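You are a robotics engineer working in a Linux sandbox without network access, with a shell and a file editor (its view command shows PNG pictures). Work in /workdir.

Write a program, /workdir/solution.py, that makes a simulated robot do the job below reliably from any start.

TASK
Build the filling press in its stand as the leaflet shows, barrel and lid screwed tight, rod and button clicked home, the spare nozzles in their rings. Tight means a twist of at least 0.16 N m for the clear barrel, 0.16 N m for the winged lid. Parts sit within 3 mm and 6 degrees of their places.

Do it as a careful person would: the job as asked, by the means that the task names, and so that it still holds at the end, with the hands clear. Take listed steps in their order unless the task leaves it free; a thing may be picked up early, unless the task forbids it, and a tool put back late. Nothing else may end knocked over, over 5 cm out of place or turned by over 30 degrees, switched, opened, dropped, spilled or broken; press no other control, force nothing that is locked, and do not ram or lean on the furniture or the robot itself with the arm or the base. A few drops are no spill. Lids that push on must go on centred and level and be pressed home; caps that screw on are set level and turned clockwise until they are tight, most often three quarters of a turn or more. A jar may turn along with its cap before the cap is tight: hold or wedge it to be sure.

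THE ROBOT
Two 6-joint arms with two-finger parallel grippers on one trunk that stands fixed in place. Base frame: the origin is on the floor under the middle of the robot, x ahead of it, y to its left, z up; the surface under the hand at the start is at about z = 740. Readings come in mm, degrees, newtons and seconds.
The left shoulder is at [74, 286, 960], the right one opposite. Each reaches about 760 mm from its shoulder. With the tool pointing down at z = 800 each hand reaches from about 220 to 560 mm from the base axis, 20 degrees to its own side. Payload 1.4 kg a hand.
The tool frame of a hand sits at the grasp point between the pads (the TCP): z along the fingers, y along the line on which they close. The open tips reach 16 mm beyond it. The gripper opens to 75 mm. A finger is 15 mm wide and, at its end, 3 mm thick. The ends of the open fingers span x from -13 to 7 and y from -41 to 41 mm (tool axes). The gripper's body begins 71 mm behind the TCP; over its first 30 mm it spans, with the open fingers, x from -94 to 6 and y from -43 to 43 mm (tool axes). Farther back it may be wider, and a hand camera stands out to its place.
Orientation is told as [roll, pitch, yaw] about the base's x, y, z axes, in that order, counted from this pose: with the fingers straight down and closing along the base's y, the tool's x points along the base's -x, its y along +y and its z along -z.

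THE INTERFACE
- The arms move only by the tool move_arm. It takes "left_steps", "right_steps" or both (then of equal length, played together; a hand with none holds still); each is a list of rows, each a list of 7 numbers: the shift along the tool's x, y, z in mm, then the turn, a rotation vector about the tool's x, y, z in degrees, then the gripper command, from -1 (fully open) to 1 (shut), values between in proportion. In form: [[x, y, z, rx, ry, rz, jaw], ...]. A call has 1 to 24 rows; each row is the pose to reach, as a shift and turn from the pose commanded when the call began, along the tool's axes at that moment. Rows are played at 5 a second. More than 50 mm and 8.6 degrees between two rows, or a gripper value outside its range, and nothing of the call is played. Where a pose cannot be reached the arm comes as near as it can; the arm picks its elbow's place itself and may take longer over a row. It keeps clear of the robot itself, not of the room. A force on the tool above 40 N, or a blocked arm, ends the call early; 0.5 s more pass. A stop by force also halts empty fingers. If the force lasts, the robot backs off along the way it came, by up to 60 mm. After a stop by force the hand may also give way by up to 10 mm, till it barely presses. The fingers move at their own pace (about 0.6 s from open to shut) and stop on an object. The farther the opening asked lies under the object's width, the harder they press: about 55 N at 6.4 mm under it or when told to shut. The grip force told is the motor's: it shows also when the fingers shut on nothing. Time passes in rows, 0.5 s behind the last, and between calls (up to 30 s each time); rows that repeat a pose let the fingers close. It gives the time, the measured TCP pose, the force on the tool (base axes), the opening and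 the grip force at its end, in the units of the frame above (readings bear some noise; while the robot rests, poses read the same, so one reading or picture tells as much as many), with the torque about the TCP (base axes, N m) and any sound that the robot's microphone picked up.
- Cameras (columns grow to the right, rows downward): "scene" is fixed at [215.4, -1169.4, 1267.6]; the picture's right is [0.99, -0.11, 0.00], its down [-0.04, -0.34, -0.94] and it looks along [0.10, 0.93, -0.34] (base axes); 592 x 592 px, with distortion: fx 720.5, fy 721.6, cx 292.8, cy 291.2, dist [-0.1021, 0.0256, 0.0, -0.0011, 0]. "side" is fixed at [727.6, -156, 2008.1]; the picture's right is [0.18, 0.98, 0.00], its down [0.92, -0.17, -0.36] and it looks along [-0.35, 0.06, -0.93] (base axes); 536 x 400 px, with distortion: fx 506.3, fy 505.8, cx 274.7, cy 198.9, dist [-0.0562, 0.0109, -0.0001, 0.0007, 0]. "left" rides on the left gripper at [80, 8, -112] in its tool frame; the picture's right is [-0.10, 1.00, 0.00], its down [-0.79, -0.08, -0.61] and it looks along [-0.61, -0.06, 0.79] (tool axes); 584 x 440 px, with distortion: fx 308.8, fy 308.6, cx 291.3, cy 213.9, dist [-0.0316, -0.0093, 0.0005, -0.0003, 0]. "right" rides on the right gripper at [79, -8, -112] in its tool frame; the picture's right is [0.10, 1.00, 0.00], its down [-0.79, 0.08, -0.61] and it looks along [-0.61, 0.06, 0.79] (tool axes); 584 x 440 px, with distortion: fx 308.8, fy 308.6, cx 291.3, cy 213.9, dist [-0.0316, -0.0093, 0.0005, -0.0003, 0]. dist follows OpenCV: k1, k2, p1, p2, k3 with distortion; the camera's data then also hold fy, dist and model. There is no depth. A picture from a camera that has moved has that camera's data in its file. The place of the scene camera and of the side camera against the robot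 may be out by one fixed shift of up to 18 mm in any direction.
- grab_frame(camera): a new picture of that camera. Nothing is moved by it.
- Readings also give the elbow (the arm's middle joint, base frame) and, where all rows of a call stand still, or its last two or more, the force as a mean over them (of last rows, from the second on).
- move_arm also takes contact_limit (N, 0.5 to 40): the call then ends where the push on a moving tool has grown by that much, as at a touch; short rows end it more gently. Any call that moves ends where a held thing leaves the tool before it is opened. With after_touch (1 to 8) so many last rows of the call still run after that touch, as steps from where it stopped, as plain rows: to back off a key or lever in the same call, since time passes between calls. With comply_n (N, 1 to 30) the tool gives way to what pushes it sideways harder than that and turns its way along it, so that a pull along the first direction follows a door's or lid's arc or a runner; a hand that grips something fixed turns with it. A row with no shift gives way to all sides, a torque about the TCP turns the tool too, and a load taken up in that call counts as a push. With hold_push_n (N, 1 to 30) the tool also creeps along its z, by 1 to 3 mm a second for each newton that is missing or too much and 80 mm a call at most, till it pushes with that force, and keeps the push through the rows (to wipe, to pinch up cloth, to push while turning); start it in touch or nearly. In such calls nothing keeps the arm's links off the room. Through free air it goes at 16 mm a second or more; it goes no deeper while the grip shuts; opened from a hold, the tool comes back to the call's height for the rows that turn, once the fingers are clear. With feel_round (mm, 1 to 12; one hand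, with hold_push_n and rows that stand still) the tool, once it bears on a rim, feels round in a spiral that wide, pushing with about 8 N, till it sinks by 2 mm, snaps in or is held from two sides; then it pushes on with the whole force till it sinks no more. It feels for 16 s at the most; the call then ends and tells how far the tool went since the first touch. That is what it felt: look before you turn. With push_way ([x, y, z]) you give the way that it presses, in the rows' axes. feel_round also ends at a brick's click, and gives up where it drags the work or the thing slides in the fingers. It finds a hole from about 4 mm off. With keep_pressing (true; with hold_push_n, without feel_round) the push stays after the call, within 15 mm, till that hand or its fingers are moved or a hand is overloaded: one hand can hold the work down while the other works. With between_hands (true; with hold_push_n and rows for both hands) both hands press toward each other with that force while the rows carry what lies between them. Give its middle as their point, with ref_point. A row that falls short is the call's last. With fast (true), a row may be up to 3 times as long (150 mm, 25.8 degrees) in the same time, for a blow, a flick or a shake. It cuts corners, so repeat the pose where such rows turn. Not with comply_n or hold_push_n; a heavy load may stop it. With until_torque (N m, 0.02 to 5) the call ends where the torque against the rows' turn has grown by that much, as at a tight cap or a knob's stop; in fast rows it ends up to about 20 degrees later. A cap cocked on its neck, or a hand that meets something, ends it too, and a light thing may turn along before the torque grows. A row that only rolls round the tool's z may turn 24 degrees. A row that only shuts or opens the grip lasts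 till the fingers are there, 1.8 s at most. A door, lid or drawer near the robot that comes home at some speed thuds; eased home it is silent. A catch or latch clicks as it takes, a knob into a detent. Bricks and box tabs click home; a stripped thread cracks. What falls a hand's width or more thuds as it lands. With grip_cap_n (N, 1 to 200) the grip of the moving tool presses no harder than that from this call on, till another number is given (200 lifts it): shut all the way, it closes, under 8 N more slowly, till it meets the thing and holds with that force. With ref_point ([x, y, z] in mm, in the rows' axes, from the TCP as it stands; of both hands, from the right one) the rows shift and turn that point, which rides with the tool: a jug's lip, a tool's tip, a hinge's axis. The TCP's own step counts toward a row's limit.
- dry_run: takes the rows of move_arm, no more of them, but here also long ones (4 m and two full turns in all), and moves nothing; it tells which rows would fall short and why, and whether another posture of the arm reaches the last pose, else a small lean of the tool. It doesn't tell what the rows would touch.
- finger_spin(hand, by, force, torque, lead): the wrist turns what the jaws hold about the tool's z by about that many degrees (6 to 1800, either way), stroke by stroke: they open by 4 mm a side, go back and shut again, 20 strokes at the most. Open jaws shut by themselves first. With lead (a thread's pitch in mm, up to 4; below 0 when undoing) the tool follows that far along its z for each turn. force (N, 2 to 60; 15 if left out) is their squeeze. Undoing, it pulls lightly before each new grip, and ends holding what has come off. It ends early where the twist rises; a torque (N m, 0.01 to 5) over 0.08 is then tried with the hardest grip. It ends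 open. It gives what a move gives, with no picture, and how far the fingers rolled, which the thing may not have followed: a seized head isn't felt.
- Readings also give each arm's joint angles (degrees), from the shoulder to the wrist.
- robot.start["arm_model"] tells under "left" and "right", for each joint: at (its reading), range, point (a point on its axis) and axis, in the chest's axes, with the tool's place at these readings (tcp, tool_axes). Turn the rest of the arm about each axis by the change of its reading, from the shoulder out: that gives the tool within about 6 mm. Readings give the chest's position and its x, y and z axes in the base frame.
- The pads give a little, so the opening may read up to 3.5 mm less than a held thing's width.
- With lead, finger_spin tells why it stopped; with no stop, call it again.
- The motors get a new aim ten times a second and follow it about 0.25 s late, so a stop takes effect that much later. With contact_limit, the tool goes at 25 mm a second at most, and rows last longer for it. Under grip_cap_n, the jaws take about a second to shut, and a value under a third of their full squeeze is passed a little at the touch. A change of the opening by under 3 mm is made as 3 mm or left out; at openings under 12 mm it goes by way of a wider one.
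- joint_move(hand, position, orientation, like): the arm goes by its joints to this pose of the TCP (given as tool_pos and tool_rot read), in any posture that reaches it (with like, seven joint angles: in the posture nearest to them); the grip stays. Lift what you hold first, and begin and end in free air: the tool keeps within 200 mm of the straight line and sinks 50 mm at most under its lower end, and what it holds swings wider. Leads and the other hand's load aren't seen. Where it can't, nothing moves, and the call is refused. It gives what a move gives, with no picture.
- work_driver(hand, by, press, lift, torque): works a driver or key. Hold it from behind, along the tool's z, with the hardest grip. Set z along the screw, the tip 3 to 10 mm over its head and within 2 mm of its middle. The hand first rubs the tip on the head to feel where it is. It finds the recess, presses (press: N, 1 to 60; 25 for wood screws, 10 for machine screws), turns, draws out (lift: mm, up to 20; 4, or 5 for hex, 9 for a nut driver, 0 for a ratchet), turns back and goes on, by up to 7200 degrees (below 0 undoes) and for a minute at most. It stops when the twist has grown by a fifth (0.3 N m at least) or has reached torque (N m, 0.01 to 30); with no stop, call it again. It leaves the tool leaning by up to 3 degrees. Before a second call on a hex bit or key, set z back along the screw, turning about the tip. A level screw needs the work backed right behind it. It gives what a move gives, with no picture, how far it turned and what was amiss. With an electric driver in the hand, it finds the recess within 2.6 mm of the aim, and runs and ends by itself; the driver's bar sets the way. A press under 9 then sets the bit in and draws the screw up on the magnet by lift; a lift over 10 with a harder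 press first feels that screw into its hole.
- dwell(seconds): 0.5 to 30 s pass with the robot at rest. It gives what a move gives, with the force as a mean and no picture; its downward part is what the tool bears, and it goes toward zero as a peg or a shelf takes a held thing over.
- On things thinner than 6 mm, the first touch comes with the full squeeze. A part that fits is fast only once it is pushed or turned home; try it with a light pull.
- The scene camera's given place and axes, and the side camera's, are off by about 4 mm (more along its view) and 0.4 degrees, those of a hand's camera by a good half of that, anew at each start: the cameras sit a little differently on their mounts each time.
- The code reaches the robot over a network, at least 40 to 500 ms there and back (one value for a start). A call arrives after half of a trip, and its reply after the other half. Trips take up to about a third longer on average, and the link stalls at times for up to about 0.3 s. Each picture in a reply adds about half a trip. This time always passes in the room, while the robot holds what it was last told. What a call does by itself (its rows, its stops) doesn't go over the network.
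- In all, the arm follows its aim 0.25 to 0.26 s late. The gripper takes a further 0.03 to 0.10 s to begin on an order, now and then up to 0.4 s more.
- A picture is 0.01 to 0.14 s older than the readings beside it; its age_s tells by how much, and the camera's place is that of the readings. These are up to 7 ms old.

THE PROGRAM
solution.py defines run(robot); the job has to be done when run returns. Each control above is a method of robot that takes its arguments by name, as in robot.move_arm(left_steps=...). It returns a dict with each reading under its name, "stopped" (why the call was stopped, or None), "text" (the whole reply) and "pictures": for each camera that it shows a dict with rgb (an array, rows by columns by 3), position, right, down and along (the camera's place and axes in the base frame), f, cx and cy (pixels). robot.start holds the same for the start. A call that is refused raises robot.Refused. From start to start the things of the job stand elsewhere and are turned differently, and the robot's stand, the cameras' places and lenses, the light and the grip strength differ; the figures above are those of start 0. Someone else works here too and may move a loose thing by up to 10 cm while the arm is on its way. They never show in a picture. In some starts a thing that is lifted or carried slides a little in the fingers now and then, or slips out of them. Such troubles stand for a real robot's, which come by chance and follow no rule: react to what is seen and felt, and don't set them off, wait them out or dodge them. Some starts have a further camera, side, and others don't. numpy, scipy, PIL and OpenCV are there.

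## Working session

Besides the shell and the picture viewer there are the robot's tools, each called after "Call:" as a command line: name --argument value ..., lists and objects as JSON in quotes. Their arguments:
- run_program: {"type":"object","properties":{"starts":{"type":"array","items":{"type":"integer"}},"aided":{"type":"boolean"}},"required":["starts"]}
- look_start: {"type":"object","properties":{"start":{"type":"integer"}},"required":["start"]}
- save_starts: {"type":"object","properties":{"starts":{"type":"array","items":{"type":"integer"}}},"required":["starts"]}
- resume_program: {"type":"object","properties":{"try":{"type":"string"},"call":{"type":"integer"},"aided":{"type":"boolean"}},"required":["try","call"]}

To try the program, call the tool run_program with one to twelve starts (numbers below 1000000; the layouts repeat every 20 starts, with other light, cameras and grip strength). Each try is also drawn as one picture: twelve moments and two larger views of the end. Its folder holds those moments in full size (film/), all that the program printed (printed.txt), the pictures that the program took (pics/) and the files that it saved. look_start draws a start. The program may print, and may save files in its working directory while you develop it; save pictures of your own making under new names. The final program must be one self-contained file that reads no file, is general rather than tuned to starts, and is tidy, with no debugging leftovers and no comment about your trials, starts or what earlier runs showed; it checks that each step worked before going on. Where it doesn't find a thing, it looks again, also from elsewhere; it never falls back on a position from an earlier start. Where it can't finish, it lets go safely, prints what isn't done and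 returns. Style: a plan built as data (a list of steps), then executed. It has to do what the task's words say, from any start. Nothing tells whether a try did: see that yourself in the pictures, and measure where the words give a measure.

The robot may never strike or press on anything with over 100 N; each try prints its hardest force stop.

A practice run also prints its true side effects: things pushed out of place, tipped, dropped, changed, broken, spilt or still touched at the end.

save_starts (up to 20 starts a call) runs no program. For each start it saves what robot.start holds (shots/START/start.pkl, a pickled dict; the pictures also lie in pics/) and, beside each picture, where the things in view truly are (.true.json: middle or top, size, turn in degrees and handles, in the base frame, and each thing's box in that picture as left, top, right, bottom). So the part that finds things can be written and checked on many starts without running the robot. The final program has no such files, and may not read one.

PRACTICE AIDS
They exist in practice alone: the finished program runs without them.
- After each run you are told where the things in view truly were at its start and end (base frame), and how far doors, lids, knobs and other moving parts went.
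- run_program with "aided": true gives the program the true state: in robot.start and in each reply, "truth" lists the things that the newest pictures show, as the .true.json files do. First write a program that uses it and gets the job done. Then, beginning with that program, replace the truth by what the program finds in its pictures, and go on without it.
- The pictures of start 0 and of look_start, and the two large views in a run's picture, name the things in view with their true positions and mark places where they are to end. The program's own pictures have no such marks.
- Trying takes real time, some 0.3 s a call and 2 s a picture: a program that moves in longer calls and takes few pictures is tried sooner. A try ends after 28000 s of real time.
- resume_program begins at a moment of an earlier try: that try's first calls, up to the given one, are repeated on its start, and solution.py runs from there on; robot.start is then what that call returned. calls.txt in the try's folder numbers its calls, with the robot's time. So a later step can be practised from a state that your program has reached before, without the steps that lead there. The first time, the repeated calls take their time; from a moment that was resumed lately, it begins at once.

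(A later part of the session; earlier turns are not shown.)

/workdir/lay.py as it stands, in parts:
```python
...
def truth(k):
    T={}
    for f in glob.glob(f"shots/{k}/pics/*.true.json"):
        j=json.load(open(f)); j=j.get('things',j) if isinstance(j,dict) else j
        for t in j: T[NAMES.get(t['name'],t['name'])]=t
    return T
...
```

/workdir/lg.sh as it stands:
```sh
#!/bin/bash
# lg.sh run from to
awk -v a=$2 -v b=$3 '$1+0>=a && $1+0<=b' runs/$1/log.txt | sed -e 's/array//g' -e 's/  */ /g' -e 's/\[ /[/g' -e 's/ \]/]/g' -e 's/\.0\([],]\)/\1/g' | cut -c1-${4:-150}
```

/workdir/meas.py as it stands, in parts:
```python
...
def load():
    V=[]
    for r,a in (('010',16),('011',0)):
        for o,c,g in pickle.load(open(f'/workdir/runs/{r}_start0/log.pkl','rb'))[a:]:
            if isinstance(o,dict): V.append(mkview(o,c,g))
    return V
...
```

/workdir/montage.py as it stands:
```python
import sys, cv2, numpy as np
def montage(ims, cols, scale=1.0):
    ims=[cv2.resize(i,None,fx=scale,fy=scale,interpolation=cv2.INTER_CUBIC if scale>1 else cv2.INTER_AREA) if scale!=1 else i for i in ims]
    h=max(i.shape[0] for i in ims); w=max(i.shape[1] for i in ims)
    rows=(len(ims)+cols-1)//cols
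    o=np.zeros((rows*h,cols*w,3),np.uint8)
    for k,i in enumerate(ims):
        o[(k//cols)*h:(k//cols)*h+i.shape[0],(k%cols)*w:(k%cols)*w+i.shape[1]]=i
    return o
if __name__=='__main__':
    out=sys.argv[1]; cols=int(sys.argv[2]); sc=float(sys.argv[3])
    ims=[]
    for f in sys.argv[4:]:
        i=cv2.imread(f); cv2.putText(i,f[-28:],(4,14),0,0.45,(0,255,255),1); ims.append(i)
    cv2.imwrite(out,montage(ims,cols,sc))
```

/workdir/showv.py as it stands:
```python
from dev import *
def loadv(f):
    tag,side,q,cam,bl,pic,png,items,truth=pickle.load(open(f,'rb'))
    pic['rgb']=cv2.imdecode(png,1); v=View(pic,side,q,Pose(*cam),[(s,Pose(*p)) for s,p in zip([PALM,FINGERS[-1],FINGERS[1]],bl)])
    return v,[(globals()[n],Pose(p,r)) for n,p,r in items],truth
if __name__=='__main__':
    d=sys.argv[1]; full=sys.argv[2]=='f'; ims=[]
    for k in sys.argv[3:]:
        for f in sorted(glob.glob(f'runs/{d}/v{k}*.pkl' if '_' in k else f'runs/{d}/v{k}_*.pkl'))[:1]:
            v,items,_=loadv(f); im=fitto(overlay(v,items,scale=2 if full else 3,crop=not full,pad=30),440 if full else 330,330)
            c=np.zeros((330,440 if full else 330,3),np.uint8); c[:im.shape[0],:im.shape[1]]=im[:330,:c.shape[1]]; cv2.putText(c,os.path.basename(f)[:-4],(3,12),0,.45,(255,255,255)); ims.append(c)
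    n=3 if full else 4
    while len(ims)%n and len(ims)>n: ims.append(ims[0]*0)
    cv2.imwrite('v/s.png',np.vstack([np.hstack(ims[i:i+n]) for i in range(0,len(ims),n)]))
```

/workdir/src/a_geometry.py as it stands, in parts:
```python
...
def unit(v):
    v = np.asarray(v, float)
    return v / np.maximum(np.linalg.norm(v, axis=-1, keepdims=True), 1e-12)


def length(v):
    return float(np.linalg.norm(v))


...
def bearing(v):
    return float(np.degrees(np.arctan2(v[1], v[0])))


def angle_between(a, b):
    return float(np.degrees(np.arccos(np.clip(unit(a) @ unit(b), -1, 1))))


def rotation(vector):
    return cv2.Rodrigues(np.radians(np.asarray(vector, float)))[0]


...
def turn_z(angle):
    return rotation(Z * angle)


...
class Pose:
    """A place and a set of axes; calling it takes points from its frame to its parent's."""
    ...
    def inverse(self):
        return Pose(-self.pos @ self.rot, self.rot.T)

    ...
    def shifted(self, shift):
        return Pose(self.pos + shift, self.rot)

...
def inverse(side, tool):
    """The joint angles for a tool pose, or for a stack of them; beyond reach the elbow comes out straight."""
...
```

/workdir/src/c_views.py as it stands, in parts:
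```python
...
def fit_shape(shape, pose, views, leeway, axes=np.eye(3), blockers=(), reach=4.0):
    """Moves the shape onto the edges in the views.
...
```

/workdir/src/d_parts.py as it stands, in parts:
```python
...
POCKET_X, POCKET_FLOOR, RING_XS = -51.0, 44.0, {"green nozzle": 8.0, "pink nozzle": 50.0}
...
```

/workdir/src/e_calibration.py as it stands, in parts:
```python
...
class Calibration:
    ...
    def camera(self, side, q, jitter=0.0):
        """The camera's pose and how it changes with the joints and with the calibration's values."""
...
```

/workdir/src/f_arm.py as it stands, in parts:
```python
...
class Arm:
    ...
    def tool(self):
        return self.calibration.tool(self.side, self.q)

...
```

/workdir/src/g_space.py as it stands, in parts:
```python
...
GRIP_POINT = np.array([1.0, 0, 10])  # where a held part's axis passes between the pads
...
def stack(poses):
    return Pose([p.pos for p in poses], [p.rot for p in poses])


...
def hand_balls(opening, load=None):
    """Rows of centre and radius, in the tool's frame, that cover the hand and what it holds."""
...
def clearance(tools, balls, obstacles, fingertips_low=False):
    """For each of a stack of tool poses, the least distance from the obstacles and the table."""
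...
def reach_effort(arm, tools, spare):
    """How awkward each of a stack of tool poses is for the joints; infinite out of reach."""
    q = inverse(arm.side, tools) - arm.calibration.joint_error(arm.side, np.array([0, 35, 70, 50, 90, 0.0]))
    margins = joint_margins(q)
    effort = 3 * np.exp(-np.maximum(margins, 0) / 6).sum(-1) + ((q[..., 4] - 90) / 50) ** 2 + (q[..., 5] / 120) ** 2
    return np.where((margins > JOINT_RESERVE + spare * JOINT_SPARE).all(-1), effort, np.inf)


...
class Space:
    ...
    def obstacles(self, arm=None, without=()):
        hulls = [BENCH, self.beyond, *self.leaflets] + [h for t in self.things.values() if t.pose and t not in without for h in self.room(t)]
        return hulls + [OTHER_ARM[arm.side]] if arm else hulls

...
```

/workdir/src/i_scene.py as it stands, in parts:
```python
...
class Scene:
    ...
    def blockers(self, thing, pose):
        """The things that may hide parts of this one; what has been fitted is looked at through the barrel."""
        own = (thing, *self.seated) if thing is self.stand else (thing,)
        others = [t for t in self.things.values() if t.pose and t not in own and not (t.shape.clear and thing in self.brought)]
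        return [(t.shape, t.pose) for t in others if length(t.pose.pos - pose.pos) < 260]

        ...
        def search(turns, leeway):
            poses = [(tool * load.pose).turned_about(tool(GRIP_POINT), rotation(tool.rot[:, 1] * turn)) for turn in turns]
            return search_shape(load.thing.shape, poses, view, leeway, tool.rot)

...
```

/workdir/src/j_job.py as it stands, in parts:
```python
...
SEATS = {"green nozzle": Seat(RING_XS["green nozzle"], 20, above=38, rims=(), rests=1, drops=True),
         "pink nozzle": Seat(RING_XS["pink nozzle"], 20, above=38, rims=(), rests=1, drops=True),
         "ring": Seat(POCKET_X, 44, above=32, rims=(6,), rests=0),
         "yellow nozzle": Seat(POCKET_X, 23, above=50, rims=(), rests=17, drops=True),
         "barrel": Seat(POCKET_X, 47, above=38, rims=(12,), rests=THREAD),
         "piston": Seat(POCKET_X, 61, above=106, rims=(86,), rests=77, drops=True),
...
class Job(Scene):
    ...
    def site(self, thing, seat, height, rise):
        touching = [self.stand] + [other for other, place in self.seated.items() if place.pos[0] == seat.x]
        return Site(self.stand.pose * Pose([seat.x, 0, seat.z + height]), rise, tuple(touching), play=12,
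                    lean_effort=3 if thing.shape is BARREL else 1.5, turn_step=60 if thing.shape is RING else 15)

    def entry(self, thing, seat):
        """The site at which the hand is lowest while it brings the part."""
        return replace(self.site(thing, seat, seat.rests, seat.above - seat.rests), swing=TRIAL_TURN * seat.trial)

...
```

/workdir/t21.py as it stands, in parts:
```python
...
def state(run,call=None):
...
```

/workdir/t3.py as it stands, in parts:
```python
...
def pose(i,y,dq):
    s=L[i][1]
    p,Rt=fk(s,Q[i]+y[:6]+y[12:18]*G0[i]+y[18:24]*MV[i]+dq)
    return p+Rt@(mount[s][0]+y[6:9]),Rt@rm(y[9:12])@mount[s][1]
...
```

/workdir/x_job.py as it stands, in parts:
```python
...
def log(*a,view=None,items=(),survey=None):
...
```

View /workdir/runs/035_start17/film.png

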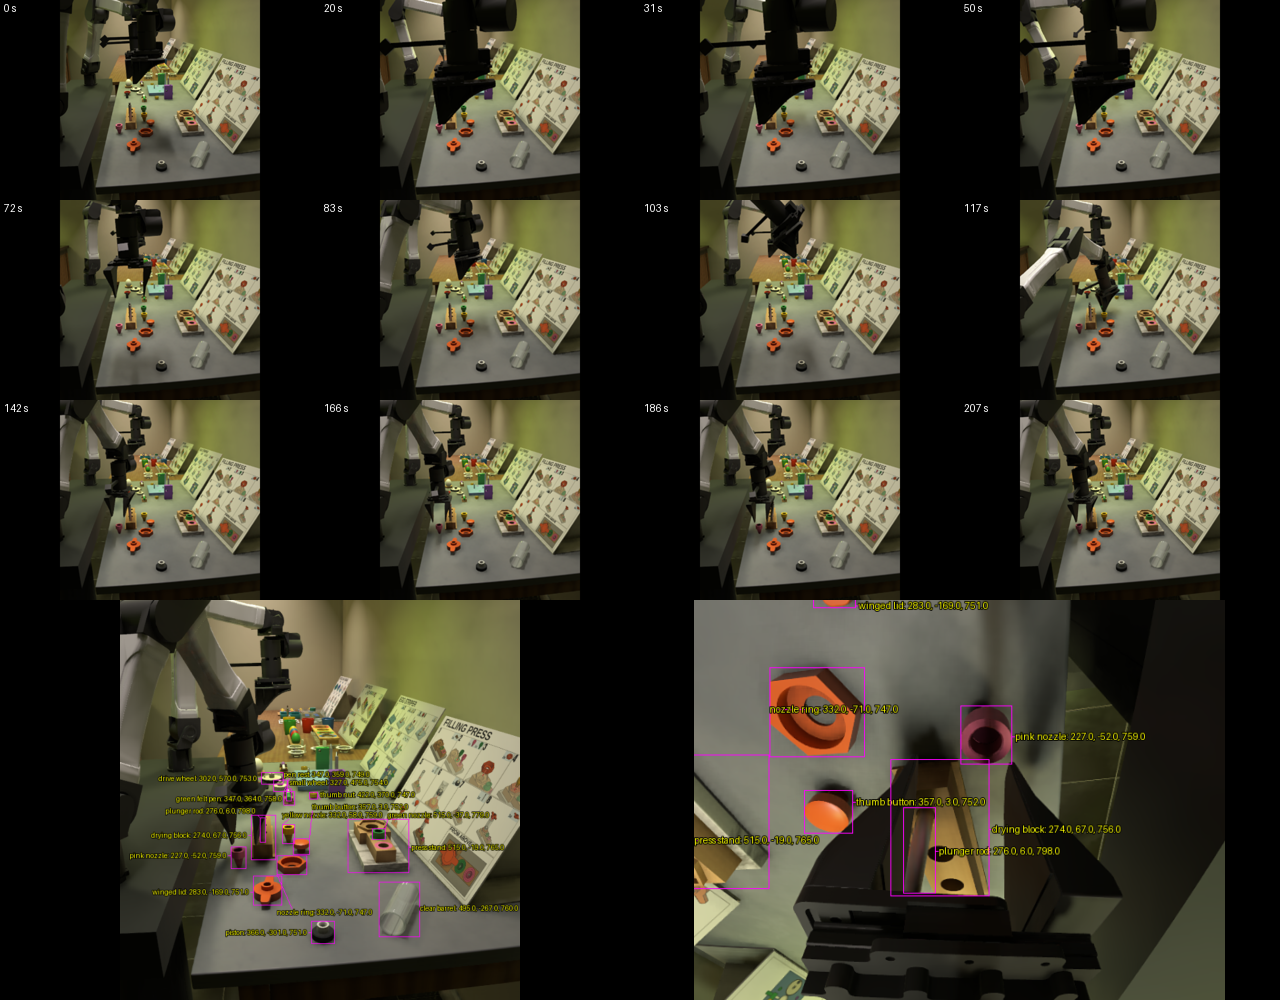

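```bash
cd /workdir && for d in runs/03[345]_*; do echo -n "$d "; grep "find rod" $d/log.txt | head -1 | sed -e 's/array//g' -e 's/  */ /g' | cut -c1-120; done; grep find runs/035_start17/log.txt | sed -e 's/array//g' -e 's/  */ /g' | cut -c1-150; cat dev.py | head -30
```

```text
runs/033_start0 75 find rod [0.89 0.77 0.75] (([226.29, -51.94, 798.53]), 1) ([227.0, -50.0, 798.0], [744.0, 852.0], -103.0, 0)
runs/033_start3 75 find rod [0.86 0.68 0.65] (([340.69, 81.7 , 796.55]), 1) ([337.0, 81.0, 798.0], [744.0, 852.0], -77.0, 0)
runs/033_start5 75 find rod [0.86 0.74 0.66] (([386.15, 96.32, 796.65]), 1) ([393.0, 89.0, 798.0], [744.0, 852.0], -82.0, 0)
runs/033_start6 75 find rod [0.84 0.51 0.48] (([372.74, 153.13, 796.21]), 0) ([383.0, 146.0, 798.0], [744.0, 852.0], -88.0, 0)
runs/034_start1 75 find rod [0.92 0.87 0.79] (([239.74, 29.14, 797.51]), 1) ([242.0, 30.0, 798.0], [744.0, 852.0], -88.0, 0)
runs/034_start10 75 find rod [0.84 0.52 0.51] (([343.14, 151.04, 797.31]), 0) ([354.0, 144.0, 798.0], [744.0, 852.0], -94.0, 0)
runs/034_start11 75 find rod [0.86 0.65 0.54] (([354.65, 135.45, 797.24]), 1) ([362.0, 138.0, 798.0], [744.0, 852.0], -92.0, 0)
runs/034_start2 75 find rod [0.86 0.75 0.65] (([284.22, -26.33, 797.04]), 1) ([279.0, -31.0, 798.0], [744.0, 852.0], -84.0, 0)
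runs/034_start4 75 find rod [0.88 0.5 0.5 ] (([389.23, 93.26, 797.59]), 1) ([406.0, 92.0, 798.0], [744.0, 852.0], -103.0, 0)
runs/034_start7 75 find rod [0.85 0.71 0.67] (([319.18, -31.52, 797.49]), 0) ([315.0, -29.0, 798.0], [744.0, 852.0], -96.0, 0)
runs/034_start8 75 find rod [0.86 0.7 0.59] (([422.21, 5.52, 797.02]), 0) ([430.0, 4.0, 798.0], [744.0, 852.0], -95.0, 0)
runs/034_start9 75 find rod [0.82 0.6 0.51] (([288.59, 146.42, 796.86]), 0) ([300.0, 151.0, 798.0], [744.0, 852.0], -88.0, 0)
runs/035_start11 75 find rod [0.87 0.68 0.66] (([354.84, 136.15, 797.19]), 1) ([362.0, 138.0, 798.0], [744.0, 852.0], -92.0, 0)
runs/035_start12 75 find rod [0.89 0.77 0.69] (([279.62, 77.1 , 797.15]), 1) ([272.0, 90.0, 798.0], [744.0, 852.0], -101.0, 0)
runs/035_start13 75 find rod [0.86 0.68 0.63] (([335.49, 63.19, 797.35]), 1) ([335.0, 64.0, 798.0], [744.0, 852.0], -98.0, 0)
runs/035_start14 75 find rod [0.84 0.61 0.61] (([305.91, 116.07, 798.22]), 1) ([317.0, 120.0, 798.0], [744.0, 852.0], -92.0, 0)
runs/035_start15 runs/035_start16 75 find rod [0.87 0.69 0.64] (([279.57, 65.95, 797.61]), 1) ([293.0, 59.0, 798.0], [744.0, 852.0], -96.0, 0)
runs/035_start17 75 find rod [0.67 0.64 0.53] (([637.73, 421.11, 746.1 ]), 90) ([272.0, -1.0, 798.0], [744.0, 852.0], -90.0, 0)
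runs/035_start18 75 find rod [0.87 0.6 0.56] (([313.87, 108.98, 796.79]), 0) ([321.0, 99.0, 798.0], [744.0, 852.0], -90.0, 0)
runs/035_start19 75 find rod [0.88 0.78 0.78] (([257.86, 45.29, 797.22]), 1) ([272.0, 49.0, 798.0], [744.0, 852.0], -90.0, 0)
runs/035_start7 75 find rod [0.85 0.72 0.68] (([319.38, -32.03, 798.04]), 0) ([315.0, -29.0, 798.0], [744.0, 852.0], -96.0, 0)
runs/035_start9 75 find stand [0.87 0.54 0.49] (([516.25, -28.03, 763.5 ]), 1) ([515.0, -19.0, 765.0], [740.0, 790.0], -90.0, 0)
75 find block [0.85 0.7 0.62] (([272.45, 66.35, 756. ]), 1) ([272.0, 65.0, 756.0], [740.0, 772.0], -90.0, 0)
75 find ring [0.96 0.73 0.47] (([332.53, -69.17, 747.5 ]), 0) ([332.0, -71.0, 747.0], [740.0, 755.0], -94.0, 0)
75 find lid [0.88 0.44 0.44] (([ 284.36, -167.23, 751.5 ]), 0) ([283.0, -169.0, 751.0], [740.0, 763.0], -97.0, 0)
75 find button [0.91 0.48 0.33] (([357.61, 5.33, 751.5 ]), 0) ([357.0, 3.0, 752.0], [740.0, 765.0], -179.0, 0)
75 find piston [0.84 0.69 0.63] (([ 367.22, -299.08, 751.35]), 0) ([366.0, -301.0, 751.0], [740.0, 763.0], -79.0, 0)
75 find barrel [0.83 0.5 0.46] (([ 496.72, -265.16, 760.55]), 90) ([495.0, -267.0, 760.0], [740.0, 781.0], 59.0, 90)
75 find green nozzle [0.93 0.43 0. ] (([335.06, 150.04, 759. ]), 0) ([334.0, 148.0, 759.0], [740.0, 778.0], -130.0, 0)
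75 find pink nozzle [0.93 0.46 0.45] (([227.93, -51.02, 759. ]), 0) ([227.0, -52.0, 759.0], [740.0, 778.0], -85.0, 0)
75 find yellow nozzle [0.91 0.47 0.44] (([333.34, 59.53, 759. ]), 0) ([332.0, 58.0, 759.0], [740.0, 778.0], -108.0, 0)
75 find rod [0.67 0.64 0.53] (([637.73, 421.11, 746.1 ]), 90) ([272.0, -1.0, 798.0], [744.0, 852.0], -90.0, 0)
import glob,pickle,os,sys
_src=''.join(open(f).read() for f in sorted(glob.glob('/workdir/src/[a-y]_*.py')))
exec(compile(_src,'sol','exec'))
from montage import montage
np.set_printoptions(linewidth=200,suppress=True,precision=2)
def overlay(view,items,scale=3,pad=25,flip=True,gamma=0.7,crop=True):
    pts=[view.project(p(shown_edges(s,p,view,[i for i in items if i[0] is not s or i[1] is not p])[:,:3])) for s,p in items]
    a=np.concatenate(pts) if crop else np.zeros((0,2))
    if len(a): lo=np.maximum(a.min(0)-pad,0).astype(int); hi=np.minimum(a.max(0)+pad,view.size).astype(int)
    else: lo=np.zeros(2,int); hi=view.size
    im=view.rgb[lo[1]:hi[1],lo[0]:hi[0],::-1]; im=(255*(im/255.)**gamma).astype(np.uint8)
    im=cv2.resize(im,None,fx=scale,fy=scale,interpolation=cv2.INTER_CUBIC)
    for k,P in enumerate(pts):
        for u in P:
            c=tuple(np.round(((u-lo)+.5)*scale-.5).astype(int).tolist()); cv2.circle(im,c,1 if scale>=3 else 0,[(255,0,0),(255,255,0),(255,0,255),(0,255,255)][k%4],-1)
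    return cv2.rotate(im,cv2.ROTATE_180) if flip else im
def fitto(im,w,h):
    s=min(w/im.shape[1],h/im.shape[0]); return cv2.resize(im,None,fx=s,fy=s,interpolation=cv2.INTER_AREA)
```

```bash
cd /workdir && ./lg.sh 035_start13 425 563 170 | grep -v "^.* \(over\|touch\) at" | head -50; echo; ./lg.sh 035_start14 76 110 170
```

```text
431 down at [-0.3 1.6 75.2] lean [0.1 -0.1] yaw -0.1 F [-0.4 0.1 0.6]
435 measure stand 0.73 253 [1.42 -1.52 -0.06 0.07 -0.19 0.59]
435 check piston 0.78 102 [-0.93 0.2 -0.25 -0.59 -0.12 -0.19]
435 truth ([574, -15, 812], [801, 824], 98, 0)
435 ===== click_home rod
435 take rod right tilt 45 80 False [334.97 63.16 743.35] to goal
439 measure rod 0.88 129 [0.74 3.61 -1.14 0.01 0.02 -6.01]
445 grip [0.82 1.4 0.57 0.27 -0.26 -0.07] 10.4
448 in hand 0.83 165 [3.48 -1.14 3.22 0.24 1.83 -1.04]
451 wider 0.66 0.64 [-43.33 0.49 31.36 -0.04 -27.05 0.03]
451 in hand 0.64 163 [1.5 0.01 1.5 0.03 1.44 -0.13]
451 measure stand 0.7 44 [-1.31 0.23 0.6 0. -0.01 -0.13]
459 rocked at [2.1 -13.9 21.3] lean [-2.5 -0.9] yaw -0.3 F [-0.7 0. -3.5]
460 rocked at [3. -13.9 21.1] lean [-2.5 -0.5] yaw -0.2 F [-0.5 -0.4 -3.4]
461 rocked at [2.7 -15.1 20.5] lean [-2.8 -0.7] yaw -0.1 F [-1.1 -0.3 -3.1]
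465 wider 0.76 0.56 [19.04 2.22 -7.92 -0.5 12.23 1.37]
465 in hand 0.76 143 [19.04 2.22 -7.92 -0.5 12.23 1.37]
465 measure stand 0.67 18 [-2.92 2.64 -0.04 0.01 0.01 0.38]
465 measure stand 0.65 26 [-2.15 0.74 0.14 -0. 0. 4.16]
485 locate stand 6
485 find stand [0.82 0.37 0.29] (([561.43, 33.68, 763.5]), 0) ([565, 24, 765], [740, 790], 105, 0)
485 TROUBLE the stand was not seen where it had been
491 wider 0.69 0.69 [0. -0.24 -2.03 0.05 2.56 -0.22]
491 in hand 0.69 139 [0.11 -0.18 0.4 0.02 0.64 -0.16]
491 measure stand 0.0 0 [0. 0. 0. 0. 0. 0.]
491 measure stand 0.0 0 [0. 0. 0. 0. 0. -14.]
511 locate stand 6
511 find stand [0.82 0.38 0.3] (([560.97, 33.69, 763.5]), 0) ([565, 24, 765], [740, 790], 105, 0)
511 TROUBLE the stand was not seen where it had been
517 in hand 0.76 139 [-1.06 -0.17 -0.3 0.02 -0.07 -0.12]
517 measure stand 0.0 0 [0. 0. 0. 0. 0. 0.]
517 measure stand 0.0 0 [0. 0. 0. 0. 0. -14.]
537 locate stand 6
537 find stand [0.83 0.37 0.29] (([561.41, 33.55, 763.5]), 0) ([565, 24, 765], [740, 790], 105, 0)
537 TROUBLE the stand was not seen where it had been
543 in hand 0.79 142 [0.05 -1.75 0.92 0.14 -1.42 -1.]
543 measure stand 0.0 0 [0. 0. 0. 0. 0. 0.]
543 measure stand 0.0 0 [0. 0. 0. 0. 0. -14.]
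563 locate stand 6
563 find stand [0.83 0.39 0.31] (([561.29, 33.51, 763.5]), 0) ([565, 24, 765], [740, 790], 105, 0)
563 TROUBLE the stand was not seen where it had been
563 Traceback (most recent call last):

79 measure green nozzle 0.05 170 [0.44 -1.31 0.05 -0. 0. -6.]
79 measure green nozzle 0.18 169 [-7.19 -5.39 -0.25 0.01 -0. -0.]
98 locate green nozzle 6
98 find green nozzle [0.78 0.45 0.] (([531.83, 187.08, 750.87]), 69) ([543, 191, 751], [726, 775], 65, 69)
98 TROUBLE the green nozzle lies where no hand can take it
102 TROUBLE the green nozzle lies where no hand can take it
106 TROUBLE the green nozzle lies where no hand can take it
110 TROUBLE the green nozzle lies where no hand can take it
110 Traceback (most recent call last):
```

```bash
cd /workdir && grep -n "=====\|TROUBLE" runs/035_start19/log.txt | cut -c1-100; grep -B14 -A12 "TROUBLE the right arm" runs/035_start19/log.txt | sed -e 's/array//g' -e 's/  */ /g' | cut -c1-160; grep -A22 "===== click_home rod" runs/035_start19/log.txt | sed -e 's/array//g' -e 's/  */ /g' | cut -c1-160
```

```text
13:75 ===== set_in green nozzle
24:100 ===== set_in pink nozzle
35:123 ===== set_in ring
48:148 ===== set_in yellow nozzle
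59:172 ===== screw_tight barrel
103:316 ===== try_thread lid
113:340 TROUBLE the right arm did not get there: stopped in row 3 (right hand): the force on the too
133:383 ===== turn_over barrel
163:463 ===== screw_tight barrel
217:637 ===== try_thread lid
219:637 ===== set_in piston
232:660 ===== click_home rod
254:708 TROUBLE there is no place to put the rod down
255:711 TROUBLE there is no place to put the rod down
256:714 TROUBLE there is no place to put the rod down
257:717 TROUBLE there is no place to put the rod down
290:    log("TROUBLE", trouble)
311 turned 164 left -14 [0.14 0.14 0.15 0.07 0.11 0.14 0.14 0.09 0.11 0.16 0.11 0.22 0.34 0.37 0.47 0.42 0.36 0.45 0.67]
316 measure stand 0.79 568 [ 1.45 -0.38 1.03 0. 0.11 0.08]
316 check barrel 0.76 310 [ 0.65 1.26 0.91 0.29 0.64 -6.3 ]
316 truth ([461.0, 10.0, 837.0], [787.0, 887.0], -136.0, 180)
316 ===== try_thread lid
316 take lid right tilt -15 2.5 False [ 250. -246.72 740. ] ('relay', ([ 375., -250., 740.]), np.True_)
320 measure lid 0.88 355 [-1.78 2.47 0.57 -0.03 0.04 0.37]
325 grip [-3.36 0.31 1.02 0.11 0.97 -0.02] 47.9
328 in hand 0.89 331 [ 0.54 0.02 -0.74 0.44 0.19 0.31]
331 in hand 0.88 332 [-0.23 -0.04 0.4 0.24 0.14 0.01]
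333 put down [-0.35 0.7 -1.25 -0.14 0.26 -0.15]
335 take lid right tilt 15 2.5 False [ 374.62 -249.31 740. ] to goal
338 measure lid 0.8 365 [ 1.68 -0.1 -0.97 -0.07 0.06 -0.04]
340 >> stopped in row 3 (right hand): the force on the tool passed its limit at 40 N (the readings are from after the stop); the commanded pose is now the measu
340 TROUBLE the right arm did not get there: stopped in row 3 (right hand): the force on the tool passed its limit at 40 N (the readings are from after the stop
344 take lid right tilt 15 2.5 False [ 376.3 -249.41 740. ] to goal
347 measure lid 0.82 365 [-0.15 -0.35 -1.07 -0.08 0.08 -0.21]
352 grip [-1.78 -0.73 0.19 0.06 0.45 0.07] 47.9
355 in hand 0.8 328 [ 0.55 0.01 -0.19 0.04 0.64 0.2 ]
358 in hand 0.78 327 [-0.14 0.06 0.28 0.01 0.1 0.12]
358 measure stand 0.86 572 [-1.13 2.91 2.45 0.18 0.23 -0.07]
363 over at [-5.3 5.2 13. ] lean [-0.5 -0.4] yaw -15.0 F [-0.1 0.2 0.6]
364 touch at [-5. 4.6 9.2] lean [-0.3 -0.3] yaw -15.0 F [ 0.5 0.4 -0.7]
368 over at [ 1.2 -0.3 14.8] lean [-0.1 -0.2] yaw -15.1 F [-0.1 0.2 0.6]
369 touch at [-1.2 0.6 10.9] lean [0.4 0.4] yaw -15.0 F [ 0.3 0.2 -1.5]
370 rocked at [-0.9 0.1 0.9] lean [-0.2 -0.4] yaw -14.9 F [-0.4 -0.6 -1. ]
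371 down at [-1.4 0.2 0.3] lean [-0.1 -0.1] yaw -15.0 F [ 0. 0.2 -2.7]
660 ===== click_home rod
660 take rod right tilt 22 80 False [257.23 44.62 743.23] to goal
663 measure rod 0.83 168 [0.04 0.85 0.47 0. 0.01 5.97]
667 grip [ 0.07 -0.03 1.02 -0.29 -0.18 0.15] 10.9
670 in hand 0.8 163 [-0.67 -0.42 -0.02 0.22 0.5 -0.37]
673 in hand 0.81 164 [ 0.73 0.32 0.59 -0.13 -0.15 0.21]
673 measure stand 0.89 319 [ 0.11 -1.15 3.28 0.06 0.12 -1.03]
679 over at [ 2.6 -2.7 13. ] lean [-0.5 -0.4] yaw 0.1 F [ 0. -0. -0.1]
680 touch at [ 2.2 -3.1 6.8] lean [-0.4 -0.3] yaw 0.1 F [ 0.4 0.3 -1. ]
681 down at [ 0.7 -3.2 7.1] lean [0. 0.4] yaw 0.2 F [-0.1 0. -3. ]
685 in hand 0.82 164 [-1.4 -0.03 0.01 0.03 -1.15 -0.05]
685 measure stand 0.9 310 [-0.78 0.87 3.73 0.07 0.16 -0.2 ]
691 over at [-0.1 -1.1 15.1] lean [-0.1 -0.1] yaw 0.0 F [ 0.1 -0.2 0.6]
692 touch at [ 1.6 -1.5 6.8] lean [-0.3 -0.3] yaw -0.1 F [ 0.4 0.1 -0.5]
693 down at [ 0.6 -2.2 6.7] lean [-0. -0.] yaw 0.1 F [ 0.1 -0. -2.9]
697 in hand 0.9 164 [-1.91 0.09 -0.08 -0.06 -1.49 0.09]
697 measure stand 0.91 332 [ 0.47 0.7 3.87 0.07 0.17 -0.27]
702 over at [ 0. 2.5 15.6] lean [ 0.1 -0.1] yaw -0.0 F [-0.2 -0.1 0.8]
703 touch at [ 1.4 -0.6 7.4] lean [-0. -0.1] yaw 0.1 F [ 0.2 0. -0.9]
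704 down at [ 0.3 -1.1 7.2] lean [0.3 0.2] yaw 0.2 F [-0. -0.3 -3. ]
708 in hand 0.86 164 [-0.28 0.04 -0.04 -0.03 -0.29 0.05]
708 measure stand 0.89 348 [ 2.48 2.59 5.28 0.15 0.21 -0.16]
708 TROUBLE there is no place to put the rod down
```

```bash
cd /workdir && python3 showv.py 035_start13 f 448_ 451_hand 451_measure 465_hand 465_measure 491_hand
```

```text
(no output)
```

View /workdir/v/s.png

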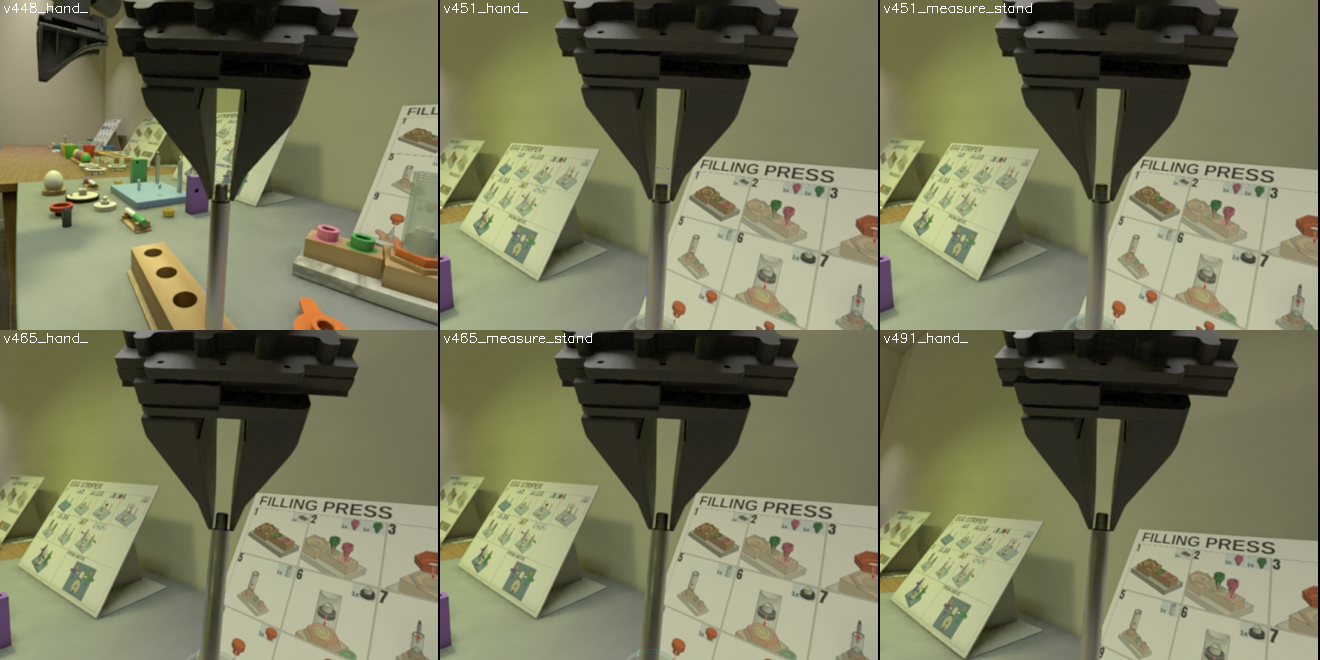

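```bash
cd /workdir && sed -n 336,345p runs/035_start19/calls.txt | cut -c1-250; python3 showv.py 035_start19 f 338_ 347_ 673_hand 673_measure 697_hand 708_measure; cat > t24.py <<'E'
from t21 import *
j=state('035_start19',708); arm=j.holder; t=arm.load.thing; site=j.entry(t,SEATS['rod'])
tools=stack([site.pose*Pose(rot=turn_z(a))*arm.load.pose.inverse for a in range(0,360,15)])
print(reach_effort(arm,tools,False).round(1)); print(reach_effort(arm,tools.shifted(Z*site.rise),False).round(1))
print(clearance(tools,hand_balls(24),j.space.obstacles(arm,(t,*site.touching)),True).round(0)); print(arm.aim)
for c in (338,340,347):
    j=state('035_start19',c); print(c,j.arms['right'].aim, j.arms['right'].tool.pos)
E
python3 t24.py
```

```text
336 554.4 s move_arm
337 555.7 s dwell
338 556.0 s grab_frame
339 557.8 s move_arm
340 559.3 s move_arm
341 560.4 s move_arm
342 561.9 s move_arm
343 563.8 s move_arm
344 564.8 s joint_move
345 566.4 s move_arm
[inf inf inf inf 1.5 0.6 0.3 0.2 0.1 0.  0.  0.1 0.2 0.4 1.  3.9 inf inf inf inf inf inf inf inf]
[inf inf inf inf inf inf inf inf inf inf inf inf inf inf inf inf inf inf inf inf inf inf inf inf]
[142. 148. 148. 148. 149. 150. 152. 154. 155. 152. 150. 149. 148. 148. 147. 145. 123. 104.  91.  84.  84.  90. 102. 120.]
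[39.85 53.12 21.55 80.27 92.42  1.67]
338 [ 11.18  17.92 124.23  17.22  92.55   2.14] [ 373.01 -249.5   808.8 ]
340 [ 11.21  26.59 126.73   6.75  92.55   2.08] [ 372.42 -249.47  758.28]
347 [ 11.11  18.21 123.81  17.34  92.55   2.11] [ 374.68 -249.6   808.8 ]
```

View /workdir/v/s.png

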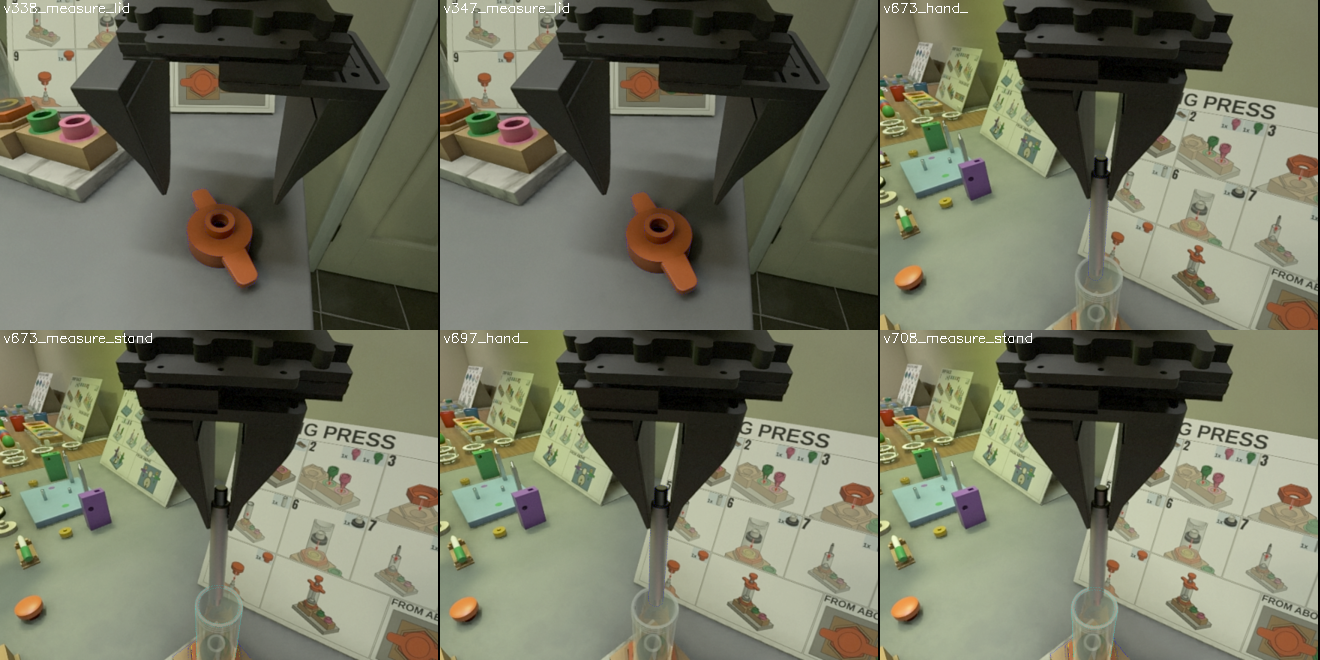

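```bash
cd /workdir && for s in 11 16 18; do echo "--- $s"; grep -B7 -A4 "TROUBLE" runs/035_start$s/log.txt | sed -e 's/array//g' -e 's/  */ /g' | cut -c1-150; done; grep -h "risen" runs/035_*/log.txt
```

```text
--- 11
195 check yellow nozzle 0.85 117 [-0. 0.81 0.45 0.26 -0.69 -2.25]
195 truth ([610.0, 113.0, 782.0], [763.0, 801.0], 35.0, 0)
195 ===== screw_tight barrel
195 take barrel right tilt -45 70 False [546.15 -55.91 760.55] ('relay', ([ 400., -125., 740.]), np.True_)
199 measure barrel 0.63 372 [ 0.8 1.26 -1.81 -0.07 0.4 0.5 ]
205 grip [-1.32 1.23 -0.8 -0.05 0.05 -0.01] 39.8
206 >> stopped in row 5 (right hand): the held thing left the tool; the commanded pose is now the measured one
206 TROUBLE the right arm did not get there: stopped in row 5 (right hand): the held thing left the tool; the commanded pose is now the measured one
230 locate barrel 6
230 find barrel [0.76 0.4 0.38] (([493.69, -64.83, 760.55]), 89) ([503.0, -64.0, 761.0], [737.0, 785.0], -78.0, 90)
230 take barrel right tilt -45 70 False [542.59 -54.4 760.55] ('relay', ([ 400., -125., 740.]), np.True_)
233 measure barrel 0.65 372 [ 2.75 0.8 -2.06 -0.08 0.39 0.01]
--
241 in hand 0.6 372 [ 0.44 -0.13 0.18 0.02 -0.15 0.1 ]
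244 wider 0.66 0.67 [ 1.28 -0.15 0.39 0.07 0.97 0.08]
244 in hand 0.67 372 [ 1.24 -0.12 0.36 0.03 0.94 0.09]
246 put down [-1.14 -0.53 3.07 0.06 0.3 0.02]
248 take barrel left tilt 30 70 False [ 398.69 -125.49 740. ] to goal
253 measure barrel 0.72 358 [ 1.15 -4.25 2.06 -0.35 0.21 6.04]
259 off [ 5.23 3.54 -1.96 0. -0.17 0.4 ] [-2.09 -0.34 1.85] [ 0.74 -0.62 -0.53 0.67 0.12 0.48]
259 TROUBLE the fingers did not get round the barrel
263 take barrel left tilt 30 70 False [ 399.84 -129.74 740. ] to goal
266 measure barrel 0.72 340 [-0.86 -0.66 1.91 -0.36 0.05 0.05]
271 grip [-0.36 0.7 -3.96 0.33 0.2 0.15] 39.8
274 in hand 0.74 340 [ 0.23 0.17 0.07 0.29 -0.52 -0.66]
--- 16
209 measure stand 0.87 747 [0.91 0.25 1.5 0.07 0.22 0.02]
209 check yellow nozzle 0.85 128 [ 0.1 0.64 1.05 -0.65 0.01 4.64]
209 truth ([466.0, -141.0, 782.0], [763.0, 801.0], -66.0, 0)
209 ===== screw_tight barrel
209 take barrel right tilt -45 70 False [351.84 -75.9 760.55] ('relay', ([ 275., -200., 740.]), np.True_)
213 measure barrel 0.76 372 [ 1.73 -0.85 -0.21 -0.22 0.12 0.04]
217 off [ 4.25 0.53 1.77 0.11 -0.46 -0.02] [ 0.27 0.63 -0.51] [ 0.11 0.13 0.27 -0.44 0.05 -0. ]
217 TROUBLE the fingers did not get round the barrel
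221 take barrel right tilt -45 70 False [353.57 -76.75 760.55] ('relay', ([ 275., -200., 740.]), np.True_)
224 measure barrel 0.74 372 [ 0.71 -1.16 -0.13 -0.24 0.13 -0.2 ]
229 grip [-1.53 -0.22 -0.28 -0.22 0.12 0.04] 40.0
232 in hand 0.74 372 [ 1.78 0.17 -0.45 -0.01 -0.11 -0.03]
--- 18
101 measure stand 0.88 212 [ 0.5 0.47 1.68 -0.13 0.29 0.12]
101 check green nozzle 0.82 136 [ 0.17 -0.92 0. -0.31 0.23 4.02]
101 truth ([549.0, -88.0, 779.0], [760.0, 798.0], -92.0, 0)
101 ===== set_in pink nozzle
101 take pink nozzle right tilt 15 26.5 False [265.51 1.28 740. ] to goal
105 measure pink nozzle 0.89 168 [ 0.83 0.72 1.92 0.08 -0.02 6. ]
109 grip [-0.12 0.69 0.61 -0.05 0.02 -0.29] 0.0
109 TROUBLE the fingers missed the pink nozzle
133 locate pink nozzle 6
133 find pink nozzle [0.81 0.36 0.32] (([244.6 , 57.94, 750.87]), 69) ([252.0, 51.0, 751.0], [729.0, 772.0], 80.0, 69)
133 take pink nozzle left tilt 45 26.5 False [238.96 74.76 744.06] to goal
137 measure pink nozzle 0.83 174 [1.59 1.09 0.8 0.04 0.02 0.85]
--
340 measure stand 0.84 265 [-0.08 0.12 -0.7 -0.1 0.07 0.2 ]
345 grip [-0.71 -0.41 -0.79 0.01 -0.11 -0.01] 40.0
360 turned 72 left -12 [0.06 0.1 0.13 0.15 0.13 0.17 0.13 0.2 0.36 0.32 0.36 0.46 0.38 0.37 0.75]
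365 measure stand 0.78 18 [-2.02 -0.26 -0.91 0. 0.02 -2.3 ]
365 measure stand 0.67 21 [-3.64 -0.1 -0.24 0.01 0.01 -3.83]
385 locate stand 6
385 find stand [0.85 0.52 0.51] (([546.62, -59.8 , 763.5 ]), 0) ([549.0, -68.0, 765.0], [740.0, 790.0], -94.0, 0)
385 TROUBLE the stand was not seen where it had been
389 stroke right 37 70
392 measure stand 0.73 387 [ 3.39 0.79 -0.4 0. 0.14 0.16]
397 grip [ 0.13 0.23 0.28 -0. -0.09 0.14] 39.6
398 turned 6 left -6 [0.81]
459   risen? 0.66 235 0.49 175
397   risen? 0.73 228 0.51 146
406   risen? 0.89 429 0.5 387
439   risen? 0.7 273 0.44 292
376   risen? 0.9 373 0.52 310
456   risen? 0.78 248 0.48 217
357   risen? 0.86 400 0.54 354
444   risen? 0.9 262 0.43 175
```

```bash
cd /workdir && cat > t25.py <<'E'
from surv import *
import re
SH={'ROD':'rod','LID':'lid','BUTTON':'button','PISTON':'piston','BARREL':'barrel','RING':'ring'}
rows={}
for d in sorted(glob.glob('runs/'+sys.argv[1])):
    for f in glob.glob(d+'/v*_hand_.pkl'):
        c=int(re.search(r'/v(\d+)_',f)[1]); g=f'{d}/v{c}_measure_stand.pkl'
        if not os.path.exists(g): continue
        a=pickle.load(open(f,'rb')); b=pickle.load(open(g,'rb')); T=a[8]
        n,p,r=a[7][0]; P=Pose(p,r); S=Pose(*b[7][0][1:]); sh=globals()[n]
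        if n not in SH or SH[n] not in T: continue
        t=T[SH[n]]; st=T['stand']; TS=Pose([*st['centre'][:2],740],turn_z(st['yaw']))*Pose([10,0,0])
        if 'ring' in T and n!='RING': seat=np.array([*T['ring']['centre'][:2],740.])
        else: seat=TS([POCKET_X,0,0])
        est=S.rot.T@(P(sh.centre)-S([POCKET_X,0,0])); est=turn_z(S.yaw)@est
        tru=np.array(t['centre'],float)-seat
        if length(tru[:2])>25: continue
        cam=Pose(*a[3]); h=bearing(cam.axis); tilt=angle_between(cam.axis,-Z)-37.5
        e=turn_z(-h)@(est-tru)
        rows.setdefault(n,[]).append((d[5:],c,tilt,*e,t['tilt']))
for n,R in rows.items():
    A=np.array([r[2:] for r in R]); print(n,len(R),'mean',A[:,1:4].mean(0),'sd',A[:,1:4].std(0))
    if n in sys.argv[2:]:
        for r in sorted(R): print('   ',r[0],r[1],np.array(r[2:]).round(1))
E
python3 t25.py '03[345]_*' ROD BUTTON
```

```text
ROD 21 mean [ 5.84 -1.36 -1.21] sd [4.7  2.35 2.86]
    033_start0 383 [14.3  5.7  0.  -3.5  0. ]
    033_start3 412 [29.4  5.6 -0.7 -2.9  1. ]
    033_start5 474 [38.4  4.8  0.6 -1.3  2. ]
    033_start6 649 [21.6  4.1  0.1  0.1  0. ]
    034_start1 449 [28.8  4.4 -0.8 -1.5  1. ]
    034_start10 687 [28.5  3.1  0.1 -1.8  2. ]
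    034_start8 443 [ 7.2  1.9  0.3 -2.1  1. ]
    035_start11 527 [38.9  3.5 -0.5 -1.7  3. ]
    035_start13 451 [47.2  4.5 -0.6  9.9  1. ]
    035_start13 465 [48.8  4.9 -0.4 -1.4 11. ]
    035_start13 491 [60.2 19.2 -6.6 -0.3  3. ]
    035_start13 517 [60.9 17.6 -7.   0.8  6. ]
    035_start13 543 [60.6 14.2 -7.4  0.1 10. ]
    035_start16 452 [14.   3.8 -1.4 -1.5  1. ]
    035_start18 488 [37.6  4.8 -0.4 -2.5  1. ]
    035_start18 501 [39.   2.6 -0.6  0.4  2. ]
    035_start19 673 [22.2  3.2 -0.5 -4.4  2. ]
    035_start19 685 [21.9  3.6 -0.6 -4.2  1. ]
    035_start19 697 [20.8  3.8 -0.8 -3.5  0. ]
    035_start19 708 [20.3  3.9 -0.9 -2.9  1. ]
    035_start7 682 [29.3  3.6 -0.5 -1.1  1. ]
RING 17 mean [-0.    0.22  0.17] sd [0.94 0.76 0.45]
BUTTON 19 mean [-2.32  0.19  0.75] sd [1.3  0.57 0.7 ]
    033_start0 524 [16.4 -0.1 -0.1 -0.4  2. ]
    033_start3 591 [23.3 -1.7  0.7 -0.2  1. ]
    033_start5 665 [44.6 -4.4 -0.3  1.9  1. ]
    033_start5 679 [44.1 -4.3 -0.6  1.5  2. ]
    033_start5 693 [44.  -4.3 -0.2  1.4  2. ]
    033_start5 707 [44.5 -4.  -0.3  1.6  1. ]
    033_start6 828 [23.2 -0.   0.1 -0.3  1. ]
    034_start1 636 [23.7 -1.3  0.2  0.2  1. ]
    034_start10 890 [29.6 -1.7  0.1  0.5  0. ]
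    034_start8 582 [23.2 -1.5  0.6  0.5  1. ]
    034_start8 594 [23.4 -1.6  1.   0.6  1. ]
    034_start8 608 [23.1 -3.   1.4  1.1  0. ]
    034_start8 620 [23.8 -3.1  0.9  1.   1. ]
    035_start11 702 [36.8 -1.6  0.4  1.2  0. ]
    035_start11 716 [36.5 -2.7  0.8  0.7  1. ]
    035_start16 593 [23.8 -0.8 -0.1  0.1  2. ]
    035_start18 661 [37.3 -2.7  0.2 -0.1  0. ]
    035_start7 863 [31.2 -2.9 -0.8  1.4  1. ]
    035_start7 876 [30.9 -2.4 -0.3  1.6  1. ]
LID 43 mean [ 1.03 -0.07 -0.63] sd [3.98 0.8  0.83]
PISTON 13 mean [ 1.59 -0.01  0.03] sd [1.02 0.58 1.06]
BARREL 28 mean [-1.32 -0.16  1.33] sd [0.92 0.78 0.99]
```

```bash
cd /workdir && python3 - <<'E'
from lay import *
T=truth(0)
for n in ['rod','button','piston','barrel','lid','ring','green nozzle','stand','block']: print(n,{k:v for k,v in T[n].items() if k not in('box','name')})
E
cat > t26.py <<'E'
from showv import *
import re
# free depth fit of held parts against the pose that the grasp predicts
rows={}
for d in sorted(glob.glob('runs/'+sys.argv[1])):
    L=open(d+'/log.txt').read().split('\n')
    for i,l in enumerate(L[:-2]):
        if ' grip ' in l:
            k=i+1+('wider' in L[i+1])
            if 'in hand' not in L[k]: continue
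            c=int(L[k].split()[0]); step=np.array(re.search(r'\[(.*)\]',L[k])[1].split(),float)
            v,items,_=loadv(f'{d}/v{c}_hand_.pkl'); sh,P=items[0]; tool=v.blockers[0][1]
            H=tool.inverse*P; H0=Pose(H.pos-step[:3],rotation(-step[3:])@H.rot); P0=tool*H0
            Q=P
            for _ in range(3): f=fit_shape(sh,Q,[v],(5,5,5,.5,.5,.5),tool.rot,reach=2); Q=f.pose
            top=Z*min(max((tool.inverse*P0).inverse(GRIP_POINT)[2],0),200)
            s=unit(P0(top)-v.camera.pos); e=Q(top)-P0(top)
            n=[k for k,x in globals().items() if x is sh][0]
            rows.setdefault(n,[]).append((e@s,*(tool.rot.T@(P(top)-P0(top))),step[4],f.match))
for n,R in rows.items():
    A=np.array(R); print(n,len(A),'median: free depth, tool xyz, pitch, match',np.median(A,0),'mad',np.median(abs(A-np.median(A,0)),0)*1.48)
E
python3 t26.py '03[345]_*'
```

```text
rod {'centre': [227.0, -50.0, 798.0], 'size': [12.0, 12.0, 108.0], 'yaw': -103.0, 'tilt': 0, 'foot_top_z': [744.0, 852.0]}
button {'centre': [329.0, -7.0, 752.0], 'size': [34.0, 34.0, 25.0], 'yaw': 128.0, 'tilt': 0, 'foot_top_z': [740.0, 765.0]}
piston {'centre': [510.0, -185.0, 751.0], 'size': [34.0, 34.0, 23.0], 'yaw': -85.0, 'tilt': 0, 'foot_top_z': [740.0, 763.0]}
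barrel {'centre': [517.0, -280.0, 760.0], 'size': [41.0, 41.0, 100.0], 'yaw': -174.0, 'tilt': 90, 'foot_top_z': [740.0, 781.0]}
lid {'centre': [230.0, -279.0, 751.0], 'size': [92.0, 49.0, 23.0], 'yaw': 124.0, 'tilt': 0, 'foot_top_z': [740.0, 763.0]}
ring {'centre': [353.0, -226.0, 747.0], 'size': [50.0, 58.0, 15.0], 'yaw': -128.0, 'tilt': 0, 'foot_top_z': [740.0, 755.0]}
green nozzle {'centre': [426.0, 105.0, 759.0], 'size': [27.0, 27.0, 38.0], 'yaw': -93.0, 'tilt': 0, 'foot_top_z': [740.0, 778.0]}
stand {'centre': [446.0, -48.0, 765.0], 'size': [180.0, 90.0, 50.0], 'yaw': 84.0, 'tilt': 0, 'foot_top_z': [740.0, 790.0]}
block {'centre': [242.0, 14.0, 756.0], 'size': [176.0, 50.0, 32.0], 'yaw': -103.0, 'tilt': 0, 'foot_top_z': [740.0, 772.0]}
NOZZLE 52 median: free depth, tool xyz, pitch, match [ 0.27 -0.19  0.22  0.09  0.21  0.86] mad [0.88 0.55 0.62 0.75 0.37 0.07]
RING 21 median: free depth, tool xyz, pitch, match [ 0.41 -0.54  0.22  0.11  0.3   0.92] mad [0.65 0.48 0.39 0.48 0.28 0.04]
BARREL 53 median: free depth, tool xyz, pitch, match [ 0.16  0.35  0.13  0.26 -0.13  0.76] mad [1.39 0.73 0.44 0.89 0.31 0.07]
LID 34 median: free depth, tool xyz, pitch, match [-0.03 -0.39  0.11 -0.17  0.41  0.82] mad [0.59 0.7  0.49 0.33 0.22 0.04]
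PISTON 15 median: free depth, tool xyz, pitch, match [ 1.3  -1.    0.56  0.61  0.24  0.85] mad [0.76 0.58 0.45 0.54 0.44 0.03]
ROD 13 median: free depth, tool xyz, pitch, match [ 1.53 -1.66  0.18  0.15 -0.34  0.79] mad [2.62 1.08 0.54 2.05 1.18 0.03]
BUTTON 12 median: free depth, tool xyz, pitch, match [-1.66 -0.02  0.56 -1.33  0.62  0.94] mad [0.64 0.64 0.67 0.71 0.61 0.07]
```

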